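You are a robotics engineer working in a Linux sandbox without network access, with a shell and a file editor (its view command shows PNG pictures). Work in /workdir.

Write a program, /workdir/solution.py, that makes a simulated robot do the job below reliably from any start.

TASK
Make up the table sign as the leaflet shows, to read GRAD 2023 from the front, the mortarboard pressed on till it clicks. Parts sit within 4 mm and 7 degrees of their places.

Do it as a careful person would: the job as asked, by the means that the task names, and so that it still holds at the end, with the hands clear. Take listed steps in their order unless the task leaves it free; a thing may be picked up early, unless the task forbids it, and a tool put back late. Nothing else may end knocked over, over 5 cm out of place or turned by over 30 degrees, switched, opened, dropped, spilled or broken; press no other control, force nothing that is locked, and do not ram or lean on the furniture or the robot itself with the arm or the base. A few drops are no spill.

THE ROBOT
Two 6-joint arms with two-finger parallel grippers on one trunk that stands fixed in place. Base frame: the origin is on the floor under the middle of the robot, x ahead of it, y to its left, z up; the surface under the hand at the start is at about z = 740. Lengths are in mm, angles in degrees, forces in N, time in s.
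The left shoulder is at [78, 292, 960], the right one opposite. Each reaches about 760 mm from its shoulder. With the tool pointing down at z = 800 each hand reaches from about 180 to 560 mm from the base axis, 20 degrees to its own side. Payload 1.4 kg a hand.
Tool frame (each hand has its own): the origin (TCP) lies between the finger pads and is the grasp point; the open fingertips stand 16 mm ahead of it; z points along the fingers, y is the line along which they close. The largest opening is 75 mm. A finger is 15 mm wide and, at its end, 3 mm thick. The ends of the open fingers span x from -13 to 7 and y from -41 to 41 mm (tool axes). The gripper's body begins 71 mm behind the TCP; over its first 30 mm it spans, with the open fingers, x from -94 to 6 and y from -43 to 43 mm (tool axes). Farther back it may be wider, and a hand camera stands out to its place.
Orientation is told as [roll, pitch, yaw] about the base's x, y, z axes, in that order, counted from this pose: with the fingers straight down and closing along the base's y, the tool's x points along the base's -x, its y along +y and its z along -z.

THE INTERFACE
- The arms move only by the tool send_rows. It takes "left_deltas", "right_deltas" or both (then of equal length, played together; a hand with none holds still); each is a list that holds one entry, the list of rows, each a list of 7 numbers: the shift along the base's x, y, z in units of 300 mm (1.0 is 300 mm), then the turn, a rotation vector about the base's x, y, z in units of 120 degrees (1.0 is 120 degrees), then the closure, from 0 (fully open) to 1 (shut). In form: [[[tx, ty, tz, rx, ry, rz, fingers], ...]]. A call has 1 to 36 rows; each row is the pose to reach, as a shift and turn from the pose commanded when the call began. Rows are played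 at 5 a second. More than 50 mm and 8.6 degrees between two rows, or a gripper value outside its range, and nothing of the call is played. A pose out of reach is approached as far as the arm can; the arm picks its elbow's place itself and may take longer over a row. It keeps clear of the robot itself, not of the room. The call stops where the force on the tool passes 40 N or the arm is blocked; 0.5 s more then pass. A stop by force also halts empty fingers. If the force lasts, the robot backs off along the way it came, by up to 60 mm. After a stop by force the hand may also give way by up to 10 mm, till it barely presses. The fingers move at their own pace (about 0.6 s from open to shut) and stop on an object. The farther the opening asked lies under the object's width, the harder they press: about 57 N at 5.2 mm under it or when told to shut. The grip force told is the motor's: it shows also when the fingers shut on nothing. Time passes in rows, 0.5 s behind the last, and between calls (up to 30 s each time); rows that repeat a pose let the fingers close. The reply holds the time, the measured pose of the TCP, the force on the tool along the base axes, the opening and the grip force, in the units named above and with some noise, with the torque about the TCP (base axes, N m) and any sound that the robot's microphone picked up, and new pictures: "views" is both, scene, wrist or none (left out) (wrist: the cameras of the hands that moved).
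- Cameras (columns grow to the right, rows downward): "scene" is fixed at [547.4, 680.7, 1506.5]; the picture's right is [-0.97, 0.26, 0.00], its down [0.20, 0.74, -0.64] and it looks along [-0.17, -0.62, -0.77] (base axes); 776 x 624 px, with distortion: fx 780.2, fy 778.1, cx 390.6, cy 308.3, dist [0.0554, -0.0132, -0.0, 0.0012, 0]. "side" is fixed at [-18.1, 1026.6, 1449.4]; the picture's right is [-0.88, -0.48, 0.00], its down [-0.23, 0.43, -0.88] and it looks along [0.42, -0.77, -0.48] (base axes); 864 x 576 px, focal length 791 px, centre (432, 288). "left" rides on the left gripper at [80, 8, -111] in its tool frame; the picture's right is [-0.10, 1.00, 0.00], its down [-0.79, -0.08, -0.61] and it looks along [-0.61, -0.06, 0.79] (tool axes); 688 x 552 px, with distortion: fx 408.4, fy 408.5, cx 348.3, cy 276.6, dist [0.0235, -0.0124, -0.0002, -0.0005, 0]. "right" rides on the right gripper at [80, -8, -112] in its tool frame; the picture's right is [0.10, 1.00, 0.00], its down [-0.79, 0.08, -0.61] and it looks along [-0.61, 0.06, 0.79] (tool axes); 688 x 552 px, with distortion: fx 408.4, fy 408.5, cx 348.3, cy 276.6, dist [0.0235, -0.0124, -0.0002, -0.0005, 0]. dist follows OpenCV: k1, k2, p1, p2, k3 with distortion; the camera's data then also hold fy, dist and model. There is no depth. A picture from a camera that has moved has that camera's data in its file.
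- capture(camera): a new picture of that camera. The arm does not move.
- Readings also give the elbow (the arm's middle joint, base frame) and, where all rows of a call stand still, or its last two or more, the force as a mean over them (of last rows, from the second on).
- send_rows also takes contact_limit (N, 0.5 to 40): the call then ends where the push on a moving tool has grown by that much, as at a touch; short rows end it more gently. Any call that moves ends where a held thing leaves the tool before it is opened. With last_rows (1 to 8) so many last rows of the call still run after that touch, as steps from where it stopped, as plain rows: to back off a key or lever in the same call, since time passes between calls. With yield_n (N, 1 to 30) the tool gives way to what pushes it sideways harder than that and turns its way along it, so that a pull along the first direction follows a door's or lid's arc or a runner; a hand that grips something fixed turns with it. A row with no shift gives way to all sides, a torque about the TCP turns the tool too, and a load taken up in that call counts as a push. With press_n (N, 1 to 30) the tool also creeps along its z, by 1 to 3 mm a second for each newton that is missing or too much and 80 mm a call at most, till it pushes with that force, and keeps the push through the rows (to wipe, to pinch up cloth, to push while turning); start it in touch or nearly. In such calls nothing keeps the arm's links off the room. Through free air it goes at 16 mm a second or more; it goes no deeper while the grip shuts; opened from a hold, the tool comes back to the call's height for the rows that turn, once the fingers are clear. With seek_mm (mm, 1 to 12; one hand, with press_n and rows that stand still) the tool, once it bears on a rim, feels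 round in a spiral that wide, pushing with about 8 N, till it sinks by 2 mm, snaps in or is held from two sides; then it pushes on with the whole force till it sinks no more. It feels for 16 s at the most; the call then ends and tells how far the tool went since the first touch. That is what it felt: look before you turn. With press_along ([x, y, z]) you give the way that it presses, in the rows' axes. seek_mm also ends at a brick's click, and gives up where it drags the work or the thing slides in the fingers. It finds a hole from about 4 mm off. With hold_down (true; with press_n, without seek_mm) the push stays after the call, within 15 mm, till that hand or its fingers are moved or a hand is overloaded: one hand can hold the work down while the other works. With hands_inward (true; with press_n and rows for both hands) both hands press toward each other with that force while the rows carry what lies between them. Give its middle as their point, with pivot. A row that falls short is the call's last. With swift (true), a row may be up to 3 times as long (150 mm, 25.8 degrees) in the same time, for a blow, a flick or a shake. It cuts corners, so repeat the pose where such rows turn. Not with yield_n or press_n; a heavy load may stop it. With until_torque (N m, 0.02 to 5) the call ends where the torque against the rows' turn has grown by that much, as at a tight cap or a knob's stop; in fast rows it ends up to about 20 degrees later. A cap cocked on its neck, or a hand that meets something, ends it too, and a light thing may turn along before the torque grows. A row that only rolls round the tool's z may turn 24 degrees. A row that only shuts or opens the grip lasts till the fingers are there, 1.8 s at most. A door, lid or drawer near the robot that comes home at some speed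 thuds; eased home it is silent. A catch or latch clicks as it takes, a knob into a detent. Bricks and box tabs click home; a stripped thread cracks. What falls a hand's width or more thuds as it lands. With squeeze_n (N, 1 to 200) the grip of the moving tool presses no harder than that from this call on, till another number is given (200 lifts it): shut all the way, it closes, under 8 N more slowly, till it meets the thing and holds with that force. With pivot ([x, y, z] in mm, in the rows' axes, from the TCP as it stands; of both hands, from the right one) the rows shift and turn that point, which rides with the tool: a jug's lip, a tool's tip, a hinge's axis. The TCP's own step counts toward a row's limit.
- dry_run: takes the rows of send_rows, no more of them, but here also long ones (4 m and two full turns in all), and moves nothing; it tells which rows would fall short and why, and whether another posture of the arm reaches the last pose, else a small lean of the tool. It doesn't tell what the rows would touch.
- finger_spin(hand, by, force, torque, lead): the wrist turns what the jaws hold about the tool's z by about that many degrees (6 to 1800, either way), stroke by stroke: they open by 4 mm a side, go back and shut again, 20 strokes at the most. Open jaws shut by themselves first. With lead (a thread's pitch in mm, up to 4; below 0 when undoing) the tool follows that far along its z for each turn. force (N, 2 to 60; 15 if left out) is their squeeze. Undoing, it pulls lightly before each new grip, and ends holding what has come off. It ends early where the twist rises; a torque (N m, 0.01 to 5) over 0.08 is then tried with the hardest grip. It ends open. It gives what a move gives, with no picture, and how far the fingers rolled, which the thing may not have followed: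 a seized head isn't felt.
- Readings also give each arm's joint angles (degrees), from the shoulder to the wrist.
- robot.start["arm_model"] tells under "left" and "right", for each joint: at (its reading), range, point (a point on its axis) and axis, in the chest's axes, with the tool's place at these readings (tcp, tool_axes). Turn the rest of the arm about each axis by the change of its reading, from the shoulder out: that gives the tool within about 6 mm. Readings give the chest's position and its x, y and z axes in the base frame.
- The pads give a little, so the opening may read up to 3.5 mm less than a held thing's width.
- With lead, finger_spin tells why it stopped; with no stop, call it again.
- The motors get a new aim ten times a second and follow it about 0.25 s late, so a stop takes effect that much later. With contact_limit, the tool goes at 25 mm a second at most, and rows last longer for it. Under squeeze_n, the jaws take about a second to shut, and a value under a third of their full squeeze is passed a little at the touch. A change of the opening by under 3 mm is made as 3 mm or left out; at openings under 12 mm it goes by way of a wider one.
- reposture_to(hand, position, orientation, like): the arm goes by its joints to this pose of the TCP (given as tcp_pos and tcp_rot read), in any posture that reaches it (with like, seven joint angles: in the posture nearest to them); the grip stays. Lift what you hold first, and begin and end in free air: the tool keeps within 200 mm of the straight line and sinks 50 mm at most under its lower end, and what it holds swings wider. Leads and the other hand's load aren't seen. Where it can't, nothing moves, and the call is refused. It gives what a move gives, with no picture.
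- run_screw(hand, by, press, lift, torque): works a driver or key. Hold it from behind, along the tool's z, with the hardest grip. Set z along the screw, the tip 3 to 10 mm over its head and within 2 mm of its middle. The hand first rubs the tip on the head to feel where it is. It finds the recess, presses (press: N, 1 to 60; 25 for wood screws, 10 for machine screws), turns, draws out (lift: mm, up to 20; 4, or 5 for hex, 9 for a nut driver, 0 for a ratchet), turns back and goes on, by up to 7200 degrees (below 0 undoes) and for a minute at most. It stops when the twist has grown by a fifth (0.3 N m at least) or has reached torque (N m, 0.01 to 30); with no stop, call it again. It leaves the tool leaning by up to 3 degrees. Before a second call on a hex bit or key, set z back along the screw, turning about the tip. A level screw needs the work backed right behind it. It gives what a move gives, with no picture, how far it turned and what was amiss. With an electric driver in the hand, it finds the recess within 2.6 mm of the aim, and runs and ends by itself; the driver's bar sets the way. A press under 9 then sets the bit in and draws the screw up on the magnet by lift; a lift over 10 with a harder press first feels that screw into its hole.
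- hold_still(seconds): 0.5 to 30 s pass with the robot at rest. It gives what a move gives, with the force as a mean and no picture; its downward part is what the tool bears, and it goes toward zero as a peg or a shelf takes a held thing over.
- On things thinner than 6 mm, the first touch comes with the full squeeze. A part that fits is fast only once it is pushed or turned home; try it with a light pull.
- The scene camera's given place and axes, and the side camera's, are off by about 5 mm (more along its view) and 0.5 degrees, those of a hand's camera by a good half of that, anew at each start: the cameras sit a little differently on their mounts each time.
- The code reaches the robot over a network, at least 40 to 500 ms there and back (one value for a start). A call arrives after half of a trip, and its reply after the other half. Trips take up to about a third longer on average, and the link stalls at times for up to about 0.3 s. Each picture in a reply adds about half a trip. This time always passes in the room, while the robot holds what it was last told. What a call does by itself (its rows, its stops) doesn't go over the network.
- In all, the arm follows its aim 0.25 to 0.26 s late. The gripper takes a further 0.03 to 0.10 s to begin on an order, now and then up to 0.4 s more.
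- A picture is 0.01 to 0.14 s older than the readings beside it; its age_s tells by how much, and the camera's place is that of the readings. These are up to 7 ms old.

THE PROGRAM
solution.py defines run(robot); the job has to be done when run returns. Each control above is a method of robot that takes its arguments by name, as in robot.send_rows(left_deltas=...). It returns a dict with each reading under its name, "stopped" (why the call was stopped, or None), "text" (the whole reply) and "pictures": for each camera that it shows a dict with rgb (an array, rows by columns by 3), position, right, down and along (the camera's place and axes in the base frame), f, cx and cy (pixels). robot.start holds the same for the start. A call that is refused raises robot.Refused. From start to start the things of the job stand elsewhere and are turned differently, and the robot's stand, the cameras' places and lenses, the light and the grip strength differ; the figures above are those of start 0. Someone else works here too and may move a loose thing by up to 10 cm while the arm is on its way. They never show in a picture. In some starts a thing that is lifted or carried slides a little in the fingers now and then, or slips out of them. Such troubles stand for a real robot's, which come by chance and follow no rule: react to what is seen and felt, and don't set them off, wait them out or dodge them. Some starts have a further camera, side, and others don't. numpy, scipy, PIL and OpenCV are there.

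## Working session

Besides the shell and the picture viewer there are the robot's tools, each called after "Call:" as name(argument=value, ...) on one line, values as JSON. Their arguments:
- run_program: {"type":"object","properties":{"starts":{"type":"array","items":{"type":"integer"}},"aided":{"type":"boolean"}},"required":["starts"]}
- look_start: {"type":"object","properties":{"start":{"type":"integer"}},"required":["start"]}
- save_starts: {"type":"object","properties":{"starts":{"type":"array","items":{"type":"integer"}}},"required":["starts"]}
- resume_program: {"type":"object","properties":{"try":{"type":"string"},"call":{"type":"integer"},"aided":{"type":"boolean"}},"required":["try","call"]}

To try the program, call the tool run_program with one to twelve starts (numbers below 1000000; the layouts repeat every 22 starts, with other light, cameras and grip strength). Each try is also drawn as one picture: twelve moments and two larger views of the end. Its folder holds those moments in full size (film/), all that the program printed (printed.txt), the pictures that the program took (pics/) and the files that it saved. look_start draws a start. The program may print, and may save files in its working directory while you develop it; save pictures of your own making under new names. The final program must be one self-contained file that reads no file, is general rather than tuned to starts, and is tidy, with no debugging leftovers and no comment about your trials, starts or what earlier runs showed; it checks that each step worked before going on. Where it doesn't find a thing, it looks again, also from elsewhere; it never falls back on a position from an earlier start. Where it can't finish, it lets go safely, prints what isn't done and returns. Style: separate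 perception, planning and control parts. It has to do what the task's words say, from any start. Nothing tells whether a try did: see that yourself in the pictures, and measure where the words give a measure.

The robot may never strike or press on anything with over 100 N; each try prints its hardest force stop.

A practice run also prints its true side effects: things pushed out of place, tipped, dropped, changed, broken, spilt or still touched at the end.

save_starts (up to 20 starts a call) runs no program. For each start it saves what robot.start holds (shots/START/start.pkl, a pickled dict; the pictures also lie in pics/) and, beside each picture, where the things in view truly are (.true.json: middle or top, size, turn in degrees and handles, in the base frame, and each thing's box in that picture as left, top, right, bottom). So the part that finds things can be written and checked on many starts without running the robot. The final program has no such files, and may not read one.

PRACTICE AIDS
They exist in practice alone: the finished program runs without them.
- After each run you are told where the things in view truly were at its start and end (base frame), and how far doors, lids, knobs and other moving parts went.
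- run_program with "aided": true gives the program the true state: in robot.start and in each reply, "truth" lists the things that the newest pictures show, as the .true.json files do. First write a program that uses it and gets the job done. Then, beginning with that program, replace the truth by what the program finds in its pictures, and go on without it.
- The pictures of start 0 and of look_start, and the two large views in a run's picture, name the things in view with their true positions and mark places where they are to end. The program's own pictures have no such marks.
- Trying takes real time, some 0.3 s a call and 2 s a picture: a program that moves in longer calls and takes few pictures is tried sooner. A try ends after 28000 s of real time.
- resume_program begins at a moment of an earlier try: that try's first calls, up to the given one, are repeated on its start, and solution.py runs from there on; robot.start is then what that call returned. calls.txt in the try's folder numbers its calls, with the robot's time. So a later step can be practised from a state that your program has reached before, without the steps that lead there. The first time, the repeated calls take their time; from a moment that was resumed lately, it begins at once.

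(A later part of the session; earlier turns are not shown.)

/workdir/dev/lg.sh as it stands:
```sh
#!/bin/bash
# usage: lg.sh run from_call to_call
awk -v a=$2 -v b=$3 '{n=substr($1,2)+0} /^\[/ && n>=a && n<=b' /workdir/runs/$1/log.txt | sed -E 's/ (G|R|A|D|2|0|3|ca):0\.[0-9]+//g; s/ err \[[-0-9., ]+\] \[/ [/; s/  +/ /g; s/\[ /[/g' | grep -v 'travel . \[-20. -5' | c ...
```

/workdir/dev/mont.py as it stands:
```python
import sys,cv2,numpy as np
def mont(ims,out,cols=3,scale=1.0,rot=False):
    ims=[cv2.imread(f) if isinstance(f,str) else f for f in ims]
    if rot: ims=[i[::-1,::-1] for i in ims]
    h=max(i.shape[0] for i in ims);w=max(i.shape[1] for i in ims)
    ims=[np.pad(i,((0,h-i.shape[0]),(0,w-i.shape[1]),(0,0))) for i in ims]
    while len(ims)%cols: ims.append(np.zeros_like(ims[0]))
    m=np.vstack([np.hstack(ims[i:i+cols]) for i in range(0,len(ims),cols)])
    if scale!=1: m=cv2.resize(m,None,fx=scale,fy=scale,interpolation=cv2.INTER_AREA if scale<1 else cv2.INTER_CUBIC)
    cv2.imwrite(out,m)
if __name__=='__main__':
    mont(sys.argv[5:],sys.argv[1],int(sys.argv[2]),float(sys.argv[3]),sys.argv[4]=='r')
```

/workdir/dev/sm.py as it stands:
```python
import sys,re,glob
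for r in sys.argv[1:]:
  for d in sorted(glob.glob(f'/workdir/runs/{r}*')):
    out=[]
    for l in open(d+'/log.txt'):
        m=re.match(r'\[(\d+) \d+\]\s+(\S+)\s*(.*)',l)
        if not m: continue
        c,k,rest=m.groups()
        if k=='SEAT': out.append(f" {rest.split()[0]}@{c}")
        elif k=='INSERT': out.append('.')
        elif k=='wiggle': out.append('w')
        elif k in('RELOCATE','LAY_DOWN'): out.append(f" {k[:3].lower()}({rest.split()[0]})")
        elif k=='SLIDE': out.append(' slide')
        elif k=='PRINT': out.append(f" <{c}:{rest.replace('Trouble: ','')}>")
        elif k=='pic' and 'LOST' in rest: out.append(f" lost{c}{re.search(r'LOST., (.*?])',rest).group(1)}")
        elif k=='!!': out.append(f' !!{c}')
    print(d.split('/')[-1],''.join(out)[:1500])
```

```bash
cd /workdir && python3 dev/sm.py 017 | cut -c1-900; dev/lg.sh 017_start56 225 256 200 | head -60
```

```text
017_start52  slide rel(R) lay(R) rel(2) <31:the 2 isn't where it was> slide rel(2) lay(2) G@97.w. R@154. A@203. rel(D) lay(D) D@265. 2@313. 0@358. 2@406.w. 3@464. cap@494. <520:The sign is made up.>
017_start54  rel(G) lay(G) G@55. R@106. A@159.w D@209. 2@259.w. 0@320. 2@365. 3@420.w cap@456. <481:The sign is made up.>
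017_start55  slide rel(2) lay(2) rel(cap) lay(cap) !!33 <33:the cap slipped from the right hand> slide G@84. R@129. A@177. D@225.w 2@271. <310:the 0 isn't where it should be> <316:the 0 isn't where it should be> <322:the 0 isn't where it should be> lay(0) <355:the 0 isn't where it should be> <361:the 0 isn't where it should be> <371:the right hand is held up> lay(0) 0@404. 2@453. 3@502. cap@534. <557:The sign is made up.>
017_start56  slide rel(2) lay(2) G@70. R@113.w A@160. D@203. 2@254 <254:no free route for the left arm> 2@254 <254:no free route for the left arm> 2@254 <254:no free route for the left arm> lay(2) <254:no free route for the left arm> 2@254 <254:no free route for the left arm> 2@254 <254:no free route for the left arm> 2@254 <254:no free route for the left arm> lay(2) <254:no free route for the left arm> 2@254 <254:no free route for the left arm> 2@254 <254:no free route for the left arm> 2@254 <254:no free route for the left arm> lay(2) <254:no free route for the left arm> 2@254 <254:no free route for the left arm> 2@254 <254:no free route for the left arm> <254:no free route for the left arm> lay(2) <254:no free route for the left arm> <254:no free route for the right arm> <254:Not in place: 2, 0, 2, 3, cap>
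017_start57  lost0['2'] lost6['2'] slide rel(2) lay(2) rel(cap) lay(cap) lost61['plinth', '2', '2', 'cap'] G@87. lost110['plinth', 'G', '2', '2', 'cap'] lost116['2', '2', 'cap'] lost121['plinth', 'G', '2'] lost126['plinth', 'G', '2'] lost131['plinth', 'G', '2'] lost134['3'] lost136['2'] lost141['plinth', 'G', '2'] lost146['2'] lost151['plinth', 'G', '2'] lost156['plinth', 'G', '2'] lost161['plinth', 'G', '2', 'cap'] lost166['plinth', 'G'] lost171['plinth', 'G', '2'] <172:can't find the plinth> lost174['plinth', 'G', '2'] lost178['2'] lost180['2', 'cap'] lost185['plinth', 'G', '2'] lost190['plinth', 'G'] lost195['plinth', 'G', '2'] lost200['2'] lost205['plinth', 'G', '2', 'cap'] lost210['2'] lost215['plinth', 'G', '2'] lost220['plinth', 'G', '2'] lost225['plinth', 'G', '2', '2', 'cap'] lost230['plinth', 'G', '2'] lost235['plinth', 'G', '2'] <236:can't find the plinth> lost238['plinth', 'G
017_start58  slide G@55.w R@108. A@154.w D@200. 2@248. 0@296. 2@341.w. 3@395.w rel(cap) lay(cap) cap@444. <468:The sign is made up.>
017_start59  slide rel(R) lay(R) rel(0) lay(0) rel(2) lay(2) G@98. R@145. A@190. <231:the right hand is held up> lost237['2', '3'] <242:the right hand is held up> <252:the right hand is held up> lay(D) D@287. 2@337. 0@383.w 2@427. 3@473.w. cap@519. <543:The sign is made up.>
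017_start60  slide rel(cap) lay(cap) G@67.w R@119. A@163.w D@214. lost219['3'] 2@260. 0@303. 2@347. <353:the 2 isn't where it should be> 2@353. <359:the 2 isn't where it should be> 2@359.w. 3@413. cap@448. <474:The sign is made up.>
017_start61  slide <36:the G isn't where it was> G@65.w R@116. A@162. D@205.w. rel(2) lay(2) 2@283. rel(0) lay(0) 0@347. 2@390.w 3@443.w.w.w. cap@510. <536:The sign is made up.>
017_start62  slide rel(R) lay(R) rel(2) lay(2) lost56['R', '2'] lost62['R', '2'] lost67['R'] lost72['plinth', '0'] lost82['plinth', '2', '0'] lost85['R'] lost87['R', '2'] lost92['plinth', '0'] lost116['2'] <118:can't find the plinth> lost121['R', '2'] lost126['plinth', '0'] lost136['2', '0'] lost141['2'] lost145['R'] lost146['2'] lost151['R', '2'] lost156['plinth', '0'] lost164['R'] lost166['plinth', 'R', '0'] lost176['2', '0'] <182:can't find the plinth> lost185['R'] lost190['plinth', '0'] lost193['R'] lost195['R', '2'] lost200['plinth', '0'] lost208['R'] lost210['2'] lost215['R', '2'] lost220['plinth', '0'] lost228['R'] lost230['0'] lost235['2'] lost240['2', '0'] <246:can't find the plinth> lost249['R', '2'] lost254['R', '2'] lost259['R', '2'] lost264['plinth', '0'] lost269['2'] lost274['2'] lost279['2'] lost283['R'] lost284['plinth', '0'] lost294['plinth', '0'] lost299['2'] lost304['0
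017_start63  slide rel(2) lay(2) rel(cap) lay(cap) <65:the G isn't where it was> G@96. R@150. <157:the R has slid in the fingers> R@157. lay(A) A@221. D@264. 2@314.w. !!358 <358:the 0 slipped from the left hand> 0@393.w <430:no free route for the left arm> <432:no free route for the left arm> lay(2) <452:the right hand is held up> 2@489. 3@540. cap@576. <606:The sign is made up.>
017_start64  slide rel(cap) lay(cap) <163:can't find the G> <227:can't find the G> <291:can't find the G> <355:can't find the G> lost367['3'] <429:no free route for the right arm> <429:no free route for the right arm> lay(G) <429:no free route for the right arm> <429:no free route for the right arm> <429:no free route for the right arm> <429:no free route for the right arm> lay(G) <429:no free route for the right arm> <429:no free route for the right arm> <429:no free route for the right arm> lay(G) <429:no free route for the right arm> <429:no free route for the right arm> <429:Not in place: G, R, A, D, 2, 0, 2, 3, cap>
[226 424] pic 98 scene pl:0.76 0.2s
[227 424] pic 99 side pl:0.77 0.2s
[228 424] pic 100 left pl:0.91 0.1s
[229 424] pic 101 right 0.1s
[229 424] CLOSE_ON 2 left x[0, -5, 8]z[-0.0, 0.87, -0.5]c+1o58 m103
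[230 431] travel l [30. 6. 140. 16. 63. -59.] [282.6 128.9 816.1]
[231 431] pic 102 scene pl:0.79 0.2s
[232 431] pic 103 left 2*:0.88 pl:0.91 2[281.3 147.8 748.4]@-0 0.1s
[233 434] glide l 34.2 err [0.2 -0.3 0.5 -0.3 -0. 0. ] F [0.6 -0.2 2.2] w 58.2
[234 434] pic 104 left 2*:0.70 pl:0.94 2[281.3 147.8 748.4]@-0 0.2s
[235 436] glide l 20.1 err [1.2 -1. 0.1 -0.1 -0. -0.2] F [-0.1 -0.4 1.5] w 58.2
[236 438] grip l 36.0 35.2 True moved [0. -0.1 -0.1 0.1 -0.1 -0.2]
[237 440] glide l 55.0 err [-2. 1.3 -1.5 0.4 0.4 -0.3] F [0.9 -0.8 -1.7] w 35.2
[238 440] pic 105 left 2*:0.68 pl:0.88 2held[0. 0.1 -0.2 -0.3 -0.3 -0.8] 0.2s
[238 440] HAND_OVER 2 y[0, 0, 47]z[-0.0, -0.0, -1.0]c+0o30 m52
[239 447] travel l [-7. 21. 108. 54. 77. 57.] [369.6 261.1 872.9]
[240 447] pic 106 left 2*:0.67 2held[0.4 0.3 -0.4 -0.5 0.3 -0.9] 0.2s
[241 454] travel r [64. 31. 95. 7. 89. -90.] [338.9 188.7 929.3]
[242 454] pic 107 right 2*:0.83 2held[0.4 0.3 -0.3 -0.4 0.6 -0.9] 0.1s
[243 454] pic 108 left 2*:0.61 2held[0.3 0.3 -0.4 -0.4 0.1 -1. ] 0.2s
[244 457] glide r 24.2 err [-0.1 1.3 1.1 0.2 -0.3 0.1] F [-0.8 -3.4 0. ] w 30.4
[245 457] pic 109 right 2*:0.62 2held[0.5 0.3 -0.1 -0.4 1.1 -1. ] 0.1s
[246 459] glide r 28.0 err [-0.6 2.5 1.4 0.4 0. 0.4] F [-2.2 -3.1 0.4] w 30.4
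[247 460] glide r 2.9 err [-1.1 -1.5 -4. -0.4 0.4 0.1] F [1. 4.2 -0.2] w 30.4
[248 462] glide r 4.4 err [-0.1 -1.6 -1.8 -0.4 0.2 -0.1] F [0. -0.3 -0.8] w 30.4
[249 463] glide r 2.4 err [0.3 0.5 1.7 0.3 -0.2 0.1] F [0.6 0.2 -1.3] w 30.4
[250 465] grip r 16.0 15.5 True moved [-0.2 -1.3 -1.4 -0.3 0.1 -0.2]
[252 469] glide l 50.0 err [-1.3 -1.1 -1.9 0.2 0.5 0. ] F [-0.3 0. -1.1] w 58.2
[253 469] pic 110 left 2*:0.80 2held[-0.4 -0.1 -0.2 0.4 -0.2 0.4] 0.1s
[254 469] pic 111 right 2*:0.76 2held[0.2 -0.7 -0.7 -0.1 -0. -0.2] 0.1s
[254 469] SEAT 2 4
[254 469] PRINT Trouble: no free route for the left arm
[254 469] SEAT 2 4
[254 469] PRINT Trouble: no free route for the left arm
[254 469] SEAT 2 4
[254 469] PRINT Trouble: no free route for the left arm
[254 469] LAY_DOWN 2 4
[254 469] PRINT Trouble: no free route for the left arm
[254 469] SEAT 2 4
[254 469] PRINT Trouble: no free route for the left arm
[254 469] SEAT 2 4
[254 469] PRINT Trouble: no free route for the left arm
[254 469] SEAT 2 4
[254 469] PRINT Trouble: no free route for the left arm
[254 469] LAY_DOWN 2 4
[254 469] PRINT Trouble: no free route for the left arm
[254 469] SEAT 2 4
[254 469] PRINT Trouble: no free route for the left arm
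[254 469] SEAT 2 4
[254 469] PRINT Trouble: no free route for the left arm
[254 469] SEAT 2 4
[254 469] PRINT Trouble: no free route for the left arm
[254 469] LAY_DOWN 2 4
[254 469] PRINT Trouble: no free route for the left arm
[254 469] SEAT 2 4
[254 469] PRINT Trouble: no free route for the left arm
[254 469] SEAT 2 4
[254 469] PRINT Trouble: no free route for the left arm
[254 469] GIVE_UP
[254 469] PRINT Trouble: no free route for the left arm
```

```bash
cd /workdir && dev/lg.sh 017_start57 0 118 200 | grep -v 'glide\|grip' | cut -c1-170 | awk 'NR<=14 || NR>36' | head -90
```

```text
[0 0] pic 1 scene ('NEW', ['plinth', 'G', 'R', 'A', 'D', '2', '0', '2', '3']) 3.5s
[0 0] pic 2 side pl:0.65 ('LOST', ['2']) 1.9s
[0 0] pic 3 left 0.3s
[0 0] pic 4 right pl:0.88 ('NEW', ['2', 'cap']) 0.5s
[0 0] SURVEY
[5 14] pic 5 scene pl:0.80 0.2s
[6 14] pic 6 side pl:0.69 ('LOST', ['2']) 1.4s
[7 14] pic 7 left 0.8s
[8 14] pic 8 right pl:0.84 ('NEW', ['2']) 0.5s
[8 14] MOVE_PLINTH 
[8 14] SLIDE goal [350. -100.]@132 clear [4, 8] right y[-40, 30, 64]z[0.5, -0.0, -0.87]c+1o75 m24
[8 14] RELOCATE 2 4 goal [350. -100.]@132 clear [4, 8] right y[-40, 30, 64]z[0.5, -0.0, -0.87]c+1o75 m24
[8 14] CLOSE_ON 2 right x[0, -4, 8]z[0.0, 0.94, 0.34]c-1o58 m199
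[9 28] travel r [48. 34. 98. 28. 104. 34.] [361. 0.8 817.1]
[58 121] pic 22 right pl*:0.65 plinth[362.5 -91.1 779. ]@133 0.3s
[58 121] SURVEY
[60 125] pic 23 scene pl:0.84 0.2s
[61 125] pic 24 side ('LOST', ['plinth', '2', '2', 'cap']) 6.2s
[62 125] pic 25 left ('NEW', ['2']) 1.1s
[63 125] pic 26 right ('NEW', ['plinth', '2', 'cap']) 1.0s
[63 125] CLOSE_ON G right x[0, -5, 8]z[0.0, 0.87, 0.5]c-1o74 m84
[64 140] travel r [-7. 61. 52. 33. 88. -9.] [641.6 -383.8 817.7]
[65 140] pic 27 scene pl:0.85 0.3s
[66 140] pic 28 right G*:0.77 G[679.6 -381. 747.9]@-89 0.1s
[66 140] confirm G True
[68 144] pic 29 right G*:0.77 G[679.7 -381.1 747.9]@-89 0.1s
[72 151] pic 30 right G*:0.79 Gheld[-1. 0. 1.5 0.2 0.1 0.3] 0.2s
[72 151] HAND_OVER G y[-6, 0, 71]z[-0.64, -0.0, -0.77]c-1o30 m41
[73 158] travel r [58. 56. 85. -51. 96. -80.] [483.9 227.8 915. ]
[74 158] pic 31 right G*:0.74 Gheld[-0.8 -0. 1. 0.2 0.3 0.3] 0.1s
[75 163] travel l [-27. 35. 84. 74. 46. 84.] [460.1 335. 955.5]
[76 163] pic 32 left G*:0.71 Gheld[-0.6 0. 1. 0.3 0.1 0.3] 0.2s
[77 163] pic 33 right G*:0.75 Gheld[-0.6 0. 0.7 0.4 0.2 0.3] 0.1s
[79 166] pic 34 left G*:0.64 Gheld[-0.6 0. 0.6 0.4 0.2 0.3] 0.1s
[86 178] pic 35 right G*:0.83 Gheld[-0.3 -0. -0.4 0. -0. -0.1] 0.1s
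[87 178] pic 36 left G*:0.81 Gheld[-0. -0.1 -1.4 -0.4 0.2 -0.5] 0.2s
[87 178] SEAT G 0
[89 192] travel l [55. 49. 53. 36. 95. 6.] [410.4 -185.1 924.9]
[90 192] pic 37 left G*:0.72 | MISS Gseat[1. 3.5 45.9 -0.1 0.6 0. ] 0.2s
[91 196] travel r [-27. 2. 114. 59. 50. -42.] [324.8 -338.3 954.5]
[91 196] INSERT G 0 
[92 196] pic 38 right pl*:0.80 G*:0.77 Gseat[2. 4.3 44.9 -0.3 0.9 0.3] 0.3s
[93 196] pic 39 left G*:0.74 | MISS Gseat[1.9 4.5 45.1 -0.4 0.8 0.2] 0.2s
[98 204] pic 40 left G*:0.59 | MISS Gseat[-0.6 -2.9 21. 0.1 -0.1 0.1] 0.2s
[105 216] pic 41 right pl*:0.79 G*:0.79 Gseat[-0.2 0. 0.6 -0.7 -0.2 0.6] 0.2s
[106 216] pic 42 left G*:0.71 | MISS Gseat[-0.3 -0.1 0.7 -0.8 -0. -0. ] 0.2s
[106 216] SURVEY
[109 226] pic 43 scene pl:0.85 0.2s
[110 226] pic 44 side ('LOST', ['plinth', 'G', '2', '2', 'cap']) 4.7s
[111 226] pic 45 left ('NEW', ['2']) 1.1s
[112 226] pic 46 right ('NEW', ['2', 'cap']) 1.1s
[113 240] travel l [44. 34. 78. 46. 107. -30.] [435.8 21.3 921.1]
[114 240] pic 47 left 0.2s
[115 240] pic 48 scene ('NEW', ['plinth', 'G']) 0.5s
[116 240] pic 49 side ('LOST', ['2', '2', 'cap']) 4.4s
[118 256] travel r [24. 31. 81. 49. 81. 61.] [451.6 -68.1 921.4]
```

```bash
cd /workdir && R=runs/017_start57; python3 dev/mont.py /tmp/m.jpg 2 0.8 n $R/o001_scene.jpg $R/o002_side.jpg $R/o006_side.jpg $R/o024_side.jpg; cat src/d_vision.py
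```

```text
# ======================================================================================
# Perception: fitting shapes to a picture
# ======================================================================================

# Brightness and yellowness of each paint against the table, in natural logarithms.
TONES = np.array([(0.05, 1.3), (0.5, 0.05), (-0.7, -0.55), (-0.8, 0.05)], np.float32)
SHADE = 0.5
FEWEST_SAMPLES = 25

Fit = collections.namedtuple("Fit", "pose information gradient score")
Outline = collections.namedtuple("Outline", "points tangents outward")


class Picture:
    """A camera's picture. Points that go with it are given in that camera's frame."""

    def __init__(self, camera, data):
        self.camera = camera
        self.rgb = np.asarray(data["rgb"])
        self.height, self.width = self.rgb.shape[:2]
        self.focal = np.array([data["f"], data.get("fy", data["f"])])
        self.centre = np.array([data["cx"], data["cy"]])
        self.lens = np.asarray(data.get("dist", np.zeros(5)), float)
        u, _, vt = np.linalg.svd(np.c_[data["right"], data["down"], data["along"]])
        self.told = pose(u @ vt, data["position"])
        self.screen = np.zeros((self.height, self.width), np.uint8)

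    def gradients(self):
        """The structure tensor of the colours, against the brightness round about."""
        image = cv2.GaussianBlur(self.rgb.astype(np.float32), (0, 0), 0.7)
        dx, dy = (cv2.Scharr(image, -1, *axis, scale=1 / 32) for axis in ((1, 0), (0, 1)))
        mean = np.full((1, 3), 1 / 3, np.float32)
        level = (cv2.GaussianBlur(cv2.transform(image, mean), (0, 0), 4.0) + 30.0) ** 2
        return np.dstack([cv2.transform(part, mean) / level for part in (dx * dx, dx * dy, dy * dy)])

    def tones(self):
        """Brightness and yellowness against the picture's greys, at halving resolutions."""
        image = self.rgb.astype(np.float32) + 12
        bright, yellow = np.log(image.mean(2)), 1.3 * np.log(image[..., 0] / image[..., 2])
        grey = (abs(yellow) < 0.3) & (bright > np.log(75)) & (self.screen == 0)
        levels = [np.dstack([tone - np.median(tone[grey] if grey.any() else tone)
                             for tone in (bright, yellow)])]
        for _ in range(3):
            levels.append(cv2.pyrDown(levels[-1]))
        return levels

    def project(self, points):
        xy = points[..., :2] / np.maximum(points[..., 2:], 1.0)
        x, y = xy[..., 0], xy[..., 1]
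        r2 = np.minimum(x * x + y * y, 2.0)
        k1, k2, p1, p2, k3 = self.lens
        radial = 1 + r2 * (k1 + r2 * (k2 + r2 * k3))
        bent = np.stack([x * radial + 2 * p1 * x * y + p2 * (r2 + 2 * x * x),
                         y * radial + p1 * (r2 + 2 * y * y) + 2 * p2 * x * y], -1)
        return bent * self.focal + self.centre

    def shows(self, points):
        """Which points lie in the picture and aren't screened by the camera's own gripper."""
        pixels = self.project(points)
        size = np.array([self.width, self.height])
        inside = (points[..., 2] > 30) & ((pixels > 3) & (pixels < size - 4)).all(-1)
        cells = np.where(inside[..., None], pixels, 0).astype(int)
        return inside & (self.screen[cells[..., 1], cells[..., 0]] == 0)

    def hide(self, hulls):
        for points in hulls:
            corners = np.round(self.project(points)).astype(np.int32)
            cv2.fillConvexPoly(self.screen, cv2.convexHull(corners), 1)
        self.screen = cv2.dilate(self.screen, np.ones((7, 7), np.uint8))

    def tones_at(self, points, grain):
        """The tones at a 2-D array of points, smoothed to about that many mm."""
        pixels_per_grain = grain * self.focal[0] / max(np.median(points[..., 2]), 50.0)
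        level = int(np.clip(np.log2(pixels_per_grain), 0, 3))
        return sample(self.tones[level], self.project(points) / 2 ** level)


def sample(image, pixels, method=cv2.INTER_LINEAR):
    return cv2.remap(image, pixels.astype(np.float32), None, method,
                     borderMode=cv2.BORDER_REPLICATE)


def hidden(points, bodies, margin):
    """Which points lie behind one of the bodies, given as shapes with their poses."""
    result = np.zeros(len(points), bool)
    for shape, T in bodies:
        back = inverse(T)
        starts = apply(back, points)
        length = np.linalg.norm(points, axis=1)
        rays = (back[:3, 3] - starts) / length[:, None]
        middle = ((shape.centre - starts) * rays).sum(1)
        miss = ((starts + middle[:, None] * rays - shape.centre) ** 2).sum(1)
        half = np.sqrt(np.maximum((shape.radius + 2) ** 2 - miss, 0))
        way, end = np.maximum(middle - half, 1.5), np.minimum(middle + half, length - 25)
        live = np.flatnonzero((way < end) & ~result)
        for count in range(45):
            if not len(live):
                break
            gap = shape.distance(starts[live] + way[live, None] * rays[live]) - margin
            result[live[gap < 0]] = True
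            way[live] += np.maximum(gap, 1.0 + 0.15 * count)
            live = live[(gap >= 0) & (way[live] < end[live])]
    return result


def along_lines(picture, lines, T, spacing):
    """Points spread over lines a few pixels apart, with the line that each lies on."""
    ends = picture.project(apply(T, lines))
    length = np.minimum(np.linalg.norm(ends[:, 1] - ends[:, 0], axis=1), 1200)
    counts = np.round(length / max(spacing, length.sum() / 2500)).astype(int)
    index = np.repeat(np.arange(len(lines)), counts)
    share = (np.arange(len(index)) - (np.cumsum(counts) - counts)[index] + 0.5) / counts[index]
    spans = lines[index, 1] - lines[index, 0]
    return lines[index, 0] + share[:, None] * spans, unit(spans), index


def visible_outline(picture, shape, T, screens):
    """Samples of those edges of a shape that the picture should show."""
    points, tangents, index = along_lines(picture, shape.edges[:, :6].reshape(-1, 2, 3), T, 3.0)
    edges = shape.edges[index]
    first, second, kind, rounding = edges[:, 6:9], edges[:, 9:12], edges[:, 12], edges[:, 13:]
    view = unit(inverse(T)[:3, 3] - points)
    facing = np.stack([(first * view).sum(1), (second * view).sum(1)]) > 0
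    inner, rim = facing.all(0), facing.any(0) & ~facing.all(0)
    keep = np.select([kind == FOLD, kind == SMOOTH], [inner, rim], inner | rim)
    keep &= picture.shows(apply(T, points))
    seen = apply(T, points[keep])
    keep[keep] = ~(hidden(seen, [(shape, T)], -0.3) | hidden(seen, screens, 1.5))

    bisector, outward = unit(first + second), unit(np.cross(tangents, view))
    outward *= np.sign((outward * bisector).sum(1, keepdims=True)) * rim[:, None]
    axis = (first + second) / np.maximum(1 + (first * second).sum(1, keepdims=True), 0.3)
    points = points + rounding * (np.where(rim[:, None], outward, bisector) - axis)
    return Outline(points[keep], tangents[keep], outward[keep])


def project_outline(picture, outline, T):
    """The samples' pixels, their normals, and how far a step of the shape moves them that way."""
    points = apply(T, outline.points)
    pixels = picture.project(points)
    ahead = picture.project(points + 0.5 * outline.tangents @ T[:3, :3].T)
    normals = unit(ahead - pixels)[:, ::-1] * (1, -1)
    slope = np.c_[normals, -(normals * points[:, :2]).sum(1) / points[:, 2]]
    slope *= picture.focal[0] / points[:, 2:]
    return pixels, normals, np.c_[slope, np.cross(points - T[:3, 3], slope) * RAD]


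def edge_strength(picture, pixels, normals, offsets):
    """The picture's gradient across and along each sample, at offsets along its normal."""
    tensor = sample(picture.gradients, pixels[:, None] + offsets[:, None] * normals[:, None],
                    cv2.INTER_CUBIC)
    nx, ny = normals[:, :1], normals[:, 1:]
    across = tensor[..., 0] * nx * nx + 2 * tensor[..., 1] * nx * ny + tensor[..., 2] * ny * ny
    along = tensor[..., 0] + tensor[..., 2] - across
    return np.sqrt(np.maximum(across, 0)), np.sqrt(np.maximum(along, 0))


def nearest_edges(picture, pixels, normals, window):
    """For each sample, the offset of the likeliest edge within a window, and a weight for it."""
    offsets = np.arange(-window - 0.5, window + 0.51, 0.5)
    across, along = edge_strength(picture, pixels, normals, offsets)
    middle = across[:, 1:-1]
    peaks = ((middle > across[:, :-2]) & (middle >= across[:, 2:])
             & (middle > 2.5 * along[:, 1:-1]) & (middle > 0.012))
    merit = peaks * np.sqrt(middle) * np.exp(-0.5 * (offsets[1:-1] / (0.6 * window)) ** 2)
    best = merit.argmax(1) + 1
    before, peak, after = (across[np.arange(len(best)), best + i] for i in (-1, 0, 1))
    found = merit.max(1) > 0
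    fine = 0.25 * (before - after) / np.minimum(before - 2 * peak + after, -1e-9)
    return np.where(found, offsets[best] + fine, 0), found * peak / (peak + 0.03)


def pixel_spread(picture, outline, T, covariance):
    """How many pixels the samples may lie off, as a standard deviation."""
    slopes = project_outline(picture, outline, T)[2]
    return np.sqrt(np.percentile(((slopes @ covariance) * slopes).sum(1), 90))


def rough_fit(picture, outline, T, covariance, random):
    """The pose, among many drawn round T, at which most samples fall on edges."""
    few = Outline(*(part[::len(part) // 150 + 1] for part in outline))
    for _ in range(4):
        spread = pixel_spread(picture, few, T, covariance)
        if spread < 1.0:
            break
        window = int(min(3 * spread + 3, 60))
        pixels, normals, slopes = project_outline(picture, few, T)
        across, along = edge_strength(picture, pixels, normals, np.arange(-window, window + 1.0))
        merit = np.maximum(across - 1.5 * along, 0)
        blur = max(0.7, window / 16)
        merit = ndimage.gaussian_filter1d(
            ndimage.maximum_filter1d(merit / (merit + 0.03), int(1.5 * blur), axis=1), blur, axis=1)
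        merit[:, [0, -1]] = merit.mean()
        mean, scatter = np.zeros(6), covariance
        for _ in range(5):
            steps = mean + random.standard_normal((1200, 6)) @ np.linalg.cholesky(scatter).T
            cells = np.clip(np.round(steps @ slopes.T) + window, 0, 2 * window).astype(int)
            best = steps[np.argsort(-merit[np.arange(len(merit)), cells].sum(1))[:30]]
            mean, scatter = best.mean(0), 1.3 * np.cov(best.T) + 1e-4 * covariance
        T, covariance = nudged(T, best[0]), covariance / 9
    return T


def fine_fit(picture, outline, T, prior, covariance):
    """The least-squares fit of the samples to the picture's edges, near a prior pose."""
    stiffness = np.zeros((7, 7))
    stiffness[:6, :6], stiffness[6, 6] = np.linalg.inv(covariance), 1 / 0.25 ** 2
    noise = 0.25 ** 2 * max(1.0, len(outline.points) / 40)
    for window in (3.0, 2.0, 2.0, 1.5, 1.5):
        pixels, normals, slopes = project_outline(picture, outline, T)
        swell = np.sign((slopes[:, :3] * (outline.outward @ T[:3, :3].T)).sum(1))
        slopes = np.c_[slopes, swell]
        offsets, weights = nearest_edges(picture, pixels, normals, window)
        weights = weights / (1 + (offsets / (0.35 * window)) ** 2) / noise
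        information, gradient = slopes.T @ (slopes * weights[:, None]), slopes.T @ (offsets * weights)
        step = np.linalg.solve(information + stiffness,
                               gradient + stiffness @ np.r_[difference(prior, T), 0])
        T = nudged(T, step[:6])
    score = np.mean((weights > 0) & (abs(offsets - slopes @ step) < 0.8))
    gradient = gradient - information[:, :6] @ step[:6]
    share = information[:6, 6] / (information[6, 6] + stiffness[6, 6])
    return Fit(T, information[:6, :6] - np.outer(share, information[6, :6]),
               gradient[:6] - share * gradient[6], score)


def fit_shape(picture, shape, T, covariance, screens, random):
    """The best fit of a shape near a pose, or None where too little of it is in view."""
    outline = visible_outline(picture, shape, T, screens)
    if len(outline.points) < FEWEST_SAMPLES:
        return None
    start = rough_fit(picture, outline, T, covariance, random)
    if pixel_spread(picture, outline, T, np.diag(difference(start, T) ** 2)) > 2:
        outline = visible_outline(picture, shape, start, screens)
        if len(outline.points) < FEWEST_SAMPLES:
            return None
    return fine_fit(picture, outline, start, T, covariance)


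def fit_fingers(picture, opening, T, covariance, random):
    points, tangents, _ = along_lines(picture, finger_outline(picture.camera, opening), T, 4.0)
    keep = picture.shows(apply(T, points))
    outline = Outline(points[keep], tangents[keep], 0 * points[keep])
    fits = [fine_fit(picture, outline, rough_fit(picture, outline, T, covariance, random), T,
                     covariance) for _ in range(3)]
    return max(fits, key=lambda fit: fit.score)


class Patch:
    """The picture round a point, seen straight on at a fixed scale, to match shapes against."""

    def __init__(self, picture, centre, radius, grain, up, screens):
        along = unit(centre)
        right = unit(np.cross(Y, along))
        self.axes = np.c_[right, np.cross(along, right), along]
        self.centre, self.grain, self.up = centre, grain, up
        self.half = int(radius / grain) + 5
        ticks = np.arange(-self.half, self.half + 1) * grain
        points = centre + np.stack(np.meshgrid(ticks, ticks), -1) @ self.axes[:, :2].T
        self.shown = picture.shows(points)
        self.shown[self.shown] = ~hidden(points[self.shown], screens, 1.0)
        self.tones = picture.tones_at(points, grain)
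        if self.shown.any():
            plain = self.shown & (abs(self.tones) < 0.35).all(-1)
            self.tones[~self.shown] = np.median(self.tones[plain if plain.any() else self.shown], 0)

    def draw(self, shape, turned):
        """The shape as it would look here, and the pixel of its middle."""
        points, normals = shape.surface
        R = self.axes.T @ turned[:3, :3]
        depth = np.linalg.norm(self.centre)
        placed = (points - shape.centre) @ R.T + depth * Z
        front = np.flatnonzero(((normals @ R.T) * placed).sum(1) < 0)
        front = front[np.argsort(-placed[front, 2])]
        cells = np.round(placed[front, :2] * depth / placed[front, 2:] / self.grain).astype(int)
        cells = np.clip(cells, 4 - self.half, self.half - 4)
        middle = 3 - cells.min(0)
        cells += middle
        tones = TONES[shape.paints[front]]
        tones[:, 0] -= SHADE * (1 - np.clip(normals[front] @ turned[:3, :3].T @ self.up, 0, 1))
        drawing = np.zeros((*(cells.max(0)[::-1] + 4), 2), np.float32)
        drawing[cells[:, 1], cells[:, 0]] = tones
        return cv2.GaussianBlur(drawing, (0, 0), 0.6), middle

    def match(self, shape, turned):
        """How like the shape the patch is at best, and the shape's middle there."""
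        drawing, middle = self.draw(shape, turned)
        likeness = cv2.matchTemplate(self.tones, drawing, cv2.TM_CCOEFF_NORMED)
        _, best, _, corner = cv2.minMaxLoc(likeness)
        return best, self.centre + self.axes[:, :2] @ (corner + middle - self.half) * self.grain
```

View /tmp/m.jpg

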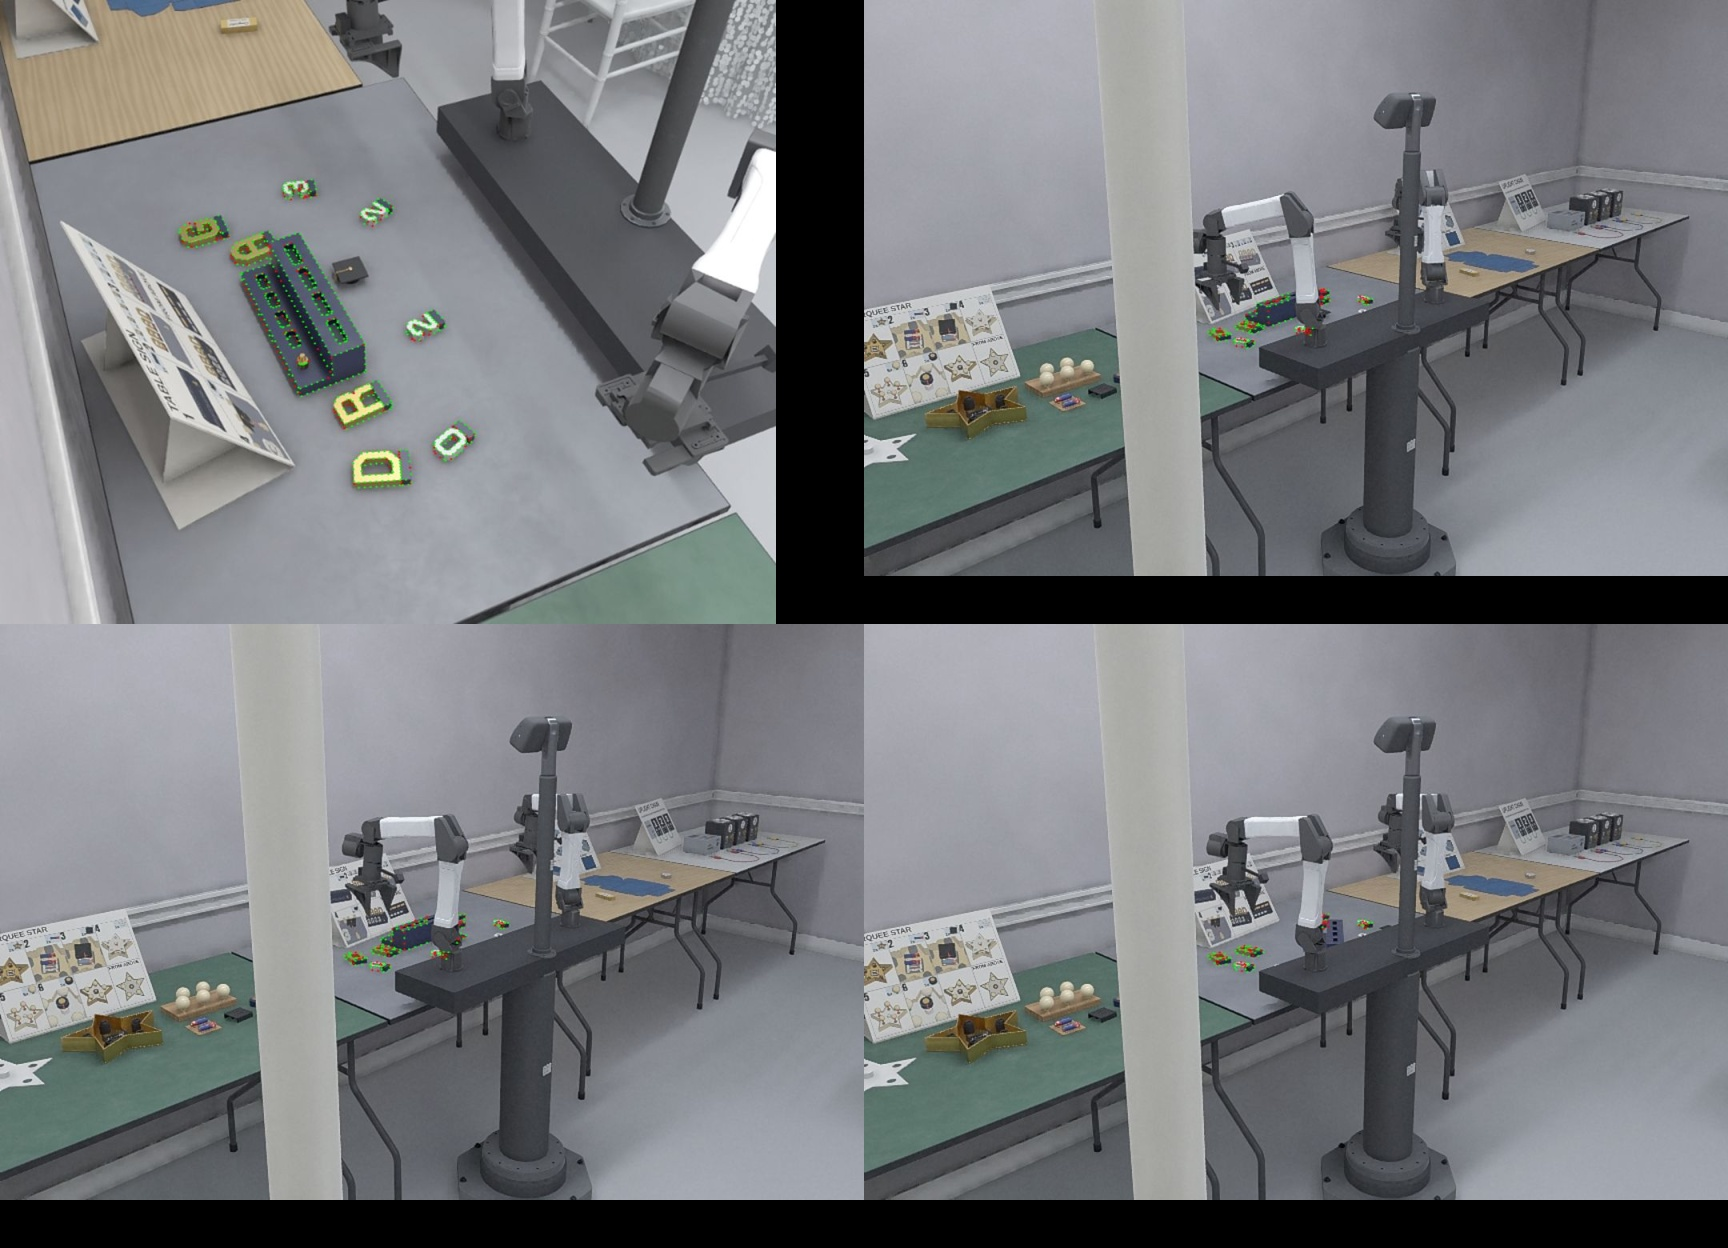

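```bash
cd /workdir && grep -h LOST runs/017_start62/log.txt | awk '{print $5}' | sort | uniq -c; for r in runs/01[3-7]*; do grep -H LOST $r/log.txt | grep -v side | head -4 | cut -c1-200; done; dev/lg.sh 017_start64 0 115 200 | grep -v 'glide\|grip' | cut -c1-170 | head -70
```

```text
     13 left
      6 right
      7 scene
     70 side
runs/013_start4/log.txt:[523 833]    pic 218 scene 3:0.70 ca:0.75 pl:0.63 D:0.74  ('LOST', ['G'])   2.1s
runs/013_start4/log.txt:[569 919]    pic 238 scene G:0.79 R:0.72 ca:0.75 pl:0.79  ('LOST', ['A'])   0.8s
runs/015_start0/log.txt:[435 791]    pic 192 scene D:0.77 ca:0.75 pl:0.79 A:0.81 2:0.76 3:0.63  ('LOST', ['G'])   11.1s
runs/015_start1/log.txt:[78 140]    pic 37 scene pl:0.87 R:0.86 D:0.87 2:0.80 0:0.82 G:0.64  ('LOST', ['A'])   4.3s
runs/015_start1/log.txt:[93 169]    pic 44 scene pl:0.88 R:0.86 D:0.87 2:0.81 0:0.82 G:0.59  ('LOST', ['A'])   4.0s
runs/015_start1/log.txt:[228 445]    pic 97 scene D:0.88 2:0.82 0:0.81 pl:0.79  ('LOST', ['2']) ('NEW', ['R', 'A'])  3.1s
runs/015_start1/log.txt:[242 502]    pic 105 right pl:0.64  ('LOST', ['0']) ('NEW', ['R', 'A'])  0.8s
runs/015_start2/log.txt:[233 492]    pic 104 right A*:0.80 2:0.71 3:0.63 pl:0.79  ('LOST', ['2'])  Aheld[-0.4 -0.1 -0.3  0.1 -0.1 -0.1] 0.8s
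runs/015_start2/log.txt:[305 636]    pic 132 scene pl:0.87 R:0.64 D:0.71 2:0.75 0:0.73 3:0.67 ca:0.82  ('LOST', ['A'])   1.2s
runs/015_start2/log.txt:[358 734]    pic 156 scene R:0.66 D:0.72 2:0.62 0:0.70 3:0.67 ca:0.82 pl:0.87 G:0.57  ('LOST', ['A'])   1.3s
runs/015_start2/log.txt:[405 862]    pic 172 scene R:0.60 D:0.70 0:0.68 3:0.67 ca:0.84 pl:0.83 G:0.55  ('LOST', ['A', '2'])   3.0s
runs/015_start9/log.txt:[10 26]    pic 9 scene pl:0.87 G:0.82 R:0.89 D:0.79 2:0.78 0:0.79 2:0.84  ('LOST', ['A'])   1.0s
runs/015_start9/log.txt:[163 265]    pic 72 left A*:0.88 pl:0.56  ('LOST', ['3'])  Aheld[ 0.4 -0.7  0.4  0.4 -0.1  0.7] 0.8s
runs/015_start9/log.txt:[279 466]    pic 123 scene G:0.62 3:0.76 ca:0.78 pl:0.82 D:0.69  ('LOST', ['2'])   7.2s
runs/016_start47/log.txt:[452 777]    pic 216 left  | MISS ('LOST', ['3'])  3? 0.7s
runs/017_start57/log.txt:[134 306]    pic 59 left R:0.73 A:0.67  ('LOST', ['3']) ('NEW', ['plinth', 'G'])  0.7s
runs/017_start57/log.txt:[178 465]    pic 87 left A:0.63  ('LOST', ['2'])   1.1s
runs/017_start59/log.txt:[237 409]    pic 102 left D*:0.87 pl:0.66  ('LOST', ['2', '3'])  Dheld[-3.7  0.3  3.8  0.1  8.6  0.2] 0.6s
runs/017_start60/log.txt:[219 402]    pic 93 left pl*:0.70 D*:0.72 2:0.78  ('LOST', ['3'])  Dseat[ 1.   0.3 45.7  0.3  0.   0.6] 1.3s
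runs/017_start62/log.txt:[85 220]    pic 42 right   ('LOST', ['R']) ('NEW', ['plinth', '2', '0'])  1.3s
runs/017_start62/log.txt:[116 304]    pic 61 scene G:0.73 A:0.71 D:0.85 2:0.77 3:0.63 ca:0.69  ('LOST', ['2'])   1.7s
runs/017_start62/log.txt:[121 313]    pic 65 left   ('LOST', ['R', '2']) ('NEW', ['0'])  0.9s
runs/017_start62/log.txt:[145 379]    pic 80 scene G:0.74 D:0.84 2:0.76 3:0.62  ('LOST', ['R']) ('NEW', ['plinth', '0'])  1.0s
runs/017_start64/log.txt:[367 908]    pic 222 scene R:0.84 A:0.78 D:0.90 0:0.85 2:0.82 pl:0.80 ca:0.86  ('LOST', ['3'])   4.1s
[0 0] pic 1 scene ('NEW', ['plinth', 'R', 'A', '2', '0', '2', '3']) 8.0s
[0 0] pic 2 side pl:0.80 ('NEW', ['D']) 3.1s
[0 0] pic 3 left pl:0.78 ('NEW', ['cap']) 0.4s
[0 0] pic 4 right pl:0.85 4.8s
[0 0] SURVEY
[5 24] pic 5 scene pl:0.79 4.3s
[6 24] pic 6 side pl:0.82 1.2s
[7 24] pic 7 left pl:0.75 0.2s
[8 24] pic 8 right pl:0.85 4.5s
[9 40] travel l [41. 25. 87. 55. 95. -69.] [411.9 76.4 930.4]
[10 40] pic 9 left pl:0.77 0.2s
[11 40] pic 10 scene pl:0.78 4.8s
[12 40] pic 11 side pl:0.80 1.7s
[14 57] travel r [41. 37. 78. 46. 103. -91.] [485.3 -32.2 916.8]
[15 57] pic 12 right pl:0.68 0.3s
[16 57] pic 13 scene pl:0.77 5.3s
[17 57] pic 14 side pl:0.82 1.0s
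[19 73] travel l [24. 26. 93. 52. 115. -15.] [426.4 233.8 904.7]
[20 73] pic 15 left pl:0.92 0.2s
[21 73] pic 16 scene pl:0.83 5.0s
[22 73] pic 17 side pl:0.81 1.2s
[24 87] travel r [1. 33. 78. 60. 103. -28.] [469.2 -344.3 915.5]
[25 87] pic 18 right pl:0.87 0.2s
[26 87] pic 19 scene pl:0.81 1.5s
[27 87] pic 20 side pl:0.82 1.3s
[29 98] travel l [48. 19. 89. 60. 89. 76.] [293.1 -15. 955.1]
[30 98] pic 21 left pl:0.81 0.2s
[31 98] pic 22 scene pl:0.80 4.8s
[32 98] pic 23 side pl:0.81 1.8s
[34 114] travel r [32. 18. 99. 58. 81. 39.] [308.5 -71.9 919.3]
[35 114] pic 24 right pl:0.79 0.3s
[36 114] pic 25 scene pl:0.79 4.9s
[37 114] pic 26 side pl:0.83 1.7s
[39 130] travel l [22. 29. 86. 20. 98. -81.] [594.4 158.1 956.8]
[40 130] pic 27 left pl:0.83 0.1s
[41 130] pic 28 scene pl:0.83 5.2s
[42 130] pic 29 side pl:0.82 1.3s
[44 147] travel r [26. 37. 86. 29. 106. -81.] [553.9 -154.1 888.2]
[45 147] pic 30 right pl:0.77 0.1s
[46 147] pic 31 scene pl:0.80 1.4s
[47 147] pic 32 side pl:0.82 1.4s
[49 157] travel l [-15. 13. 105. 62. 89. -22.] [324.4 386. 919.5]
[50 157] pic 33 left pl:0.78 0.2s
[51 157] pic 34 scene pl:0.79 4.9s
[52 157] pic 35 side pl:0.83 1.7s
[54 170] travel r [-14. 12. 107. 67. 78. -23.] [302.6 -344. 918.2]
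[55 170] pic 36 right pl:0.80 0.2s
[56 170] pic 37 scene pl:0.80 4.9s
[57 170] pic 38 side pl:0.82 1.2s
[59 182] travel l [-3. 29. 86. 30. 107. -29.] [545.8 395.7 928.9]
[60 182] pic 39 left 0.1s
[61 182] pic 40 scene pl:0.83 4.5s
[62 182] pic 41 side pl:0.81 1.2s
[64 196] travel r [-19. 40. 70. 57. 84. 55.] [519.8 -408. 904.9]
[65 196] pic 42 right 4.4s
[66 196] pic 43 scene pl:0.81 3.6s
[67 196] pic 44 side pl:0.82 1.2s
[68 210] MOVE_PLINTH 
[68 210] SLIDE goal [350. -40.]@130 clear [8] left y[0, 30, 64]z[-0.5, -0.0, -0.87]c-1o75 m30
[68 210] RELOCATE cap 8 goal [350. -40.]@130 clear [8] left y[0, 30, 64]z[-0.5, -0.0, -0.87]c-1o75 m30
[68 210] CLOSE_ON cap right x[0, 0, 16]z[-0.0, -0.0, -1.0]c+0o75 m199
[69 216] travel r [11. 34. 99. 50. 91. 80.] [416.1 -189.5 823.4]
[70 216] pic 45 scene pl:0.81 1.4s
[71 216] pic 46 right ca*:0.94 cap[413.5 -188.5 751.8]@19 0.5s
[73 221] pic 47 right ca*:0.95 cap[413.5 -188.4 751.9]@19 0.1s
[79 229] pic 48 right ca*:0.86 capheld[0.3 -0. -0.3 -0.1 -0. -0.3] 0.1s
[79 229] LAY_DOWN cap 8 goal [350. -40.]@130 clear [8] left y[0, 30, 64]z[-0.5, -0.0, -0.87]c-1o75 m30
[80 232] travel r [7. 18. 122. 42. 91. 36.] [311.2 -239.1 823.9]
[84 238] pic 49 right ca*:0.96 cap[310. -240.8 751.8]@60 0.5s
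[85 242] CLOSE_ON plinth left y[0, 30, 64]z[-0.5, -0.0, -0.87]c-1o75 m30
```

```bash
cd /workdir && R=runs/017_start64; python3 dev/mont.py /tmp/m.jpg 2 0.8 n $R/o005_scene.jpg $R/o008_right.jpg $R/o042_right.jpg $R/o018_right.jpg;  dev/lg.sh 017_start64 400 429 200 | cut -c1-170 | grep -v 'pic.*\(scene\|side\)' | head -30
```

```text
[400 1001] travel l [-2. 4. 116. 58. 99. -20.] [305.2 352. 921.5]
[401 1001] pic 242 left 0.1s
[405 1012] travel r [-8. 4. 112. 64. 95. -30.] [295.9 -369. 932.8]
[406 1012] pic 245 right pl:0.84 0.2s
[410 1024] travel l [-0. 24. 108. 3. 103. -92.] [568.3 388.5 916.6]
[411 1024] pic 248 left 0.1s
[415 1037] travel r [10. 39. 83. 47. 116. -67.] [511.2 -330.3 883.9]
[416 1037] pic 251 right 0.1s
[419 1043] CLOSE_ON G right x[0, -5, 8]z[0.0, 0.87, 0.5]c-1o74 m97
[420 1048] travel r [-12. 56. 61. 36. 80. -21.] [596.1 -406.4 815. ]
[422 1048] pic 255 right G*:0.74 G[637.2 -394.3 747.9]@-80 0.1s
[422 1048] confirm G True
[423 1051] glide r 36.2 err [-0.3 0.6 -0.4 0. -0.1 0.1] F [-0.6 -0.2 1.4] w 75.0
[424 1051] pic 256 right G*:0.72 G[637.2 -394.3 748. ]@-80 0.1s
[425 1053] glide r 20.1 err [-0.6 1.6 -0. 0.2 0.1 0.2] F [-0.7 -0.6 1.8] w 75.0
[426 1054] glide r 1.7 err [1.3 -0.1 -0.8 -0.2 -0.1 -0.1] F [-2.4 0.9 0.5] w 75.0
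[427 1056] grip r 52.0 51.2 True moved [1.4 -0. -0.4 0. -0.5 -0.1]
[428 1058] glide r 55.0 err [-1.6 -0.2 -5.3 -0. 0.5 0.1] F [-0.1 1. -2.3] w 51.2
[429 1058] pic 257 right G*:0.79 Gheld[-1.4 -0. 0.7 -0.6 0.6 -0.2] 0.1s
[429 1058] HAND_OVER G y[-6, 0, 71]z[-0.64, -0.0, -0.77]c-1o30 m44
[429 1058] PRINT Trouble: no free route for the right arm
[429 1058] HAND_OVER G y[-6, 0, 71]z[-0.64, -0.0, -0.77]c-1o30 m44
[429 1058] PRINT Trouble: no free route for the right arm
[429 1058] LAY_DOWN G 0
[429 1058] PRINT Trouble: no free route for the right arm
[429 1058] HAND_OVER G y[-6, 0, 71]z[-0.64, -0.0, -0.77]c-1o30 m44
[429 1058] PRINT Trouble: no free route for the right arm
[429 1058] HAND_OVER G y[-6, 0, 71]z[-0.64, -0.0, -0.77]c-1o30 m44
[429 1058] PRINT Trouble: no free route for the right arm
[429 1058] HAND_OVER G y[-6, 0, 71]z[-0.64, -0.0, -0.77]c-1o30 m44
```

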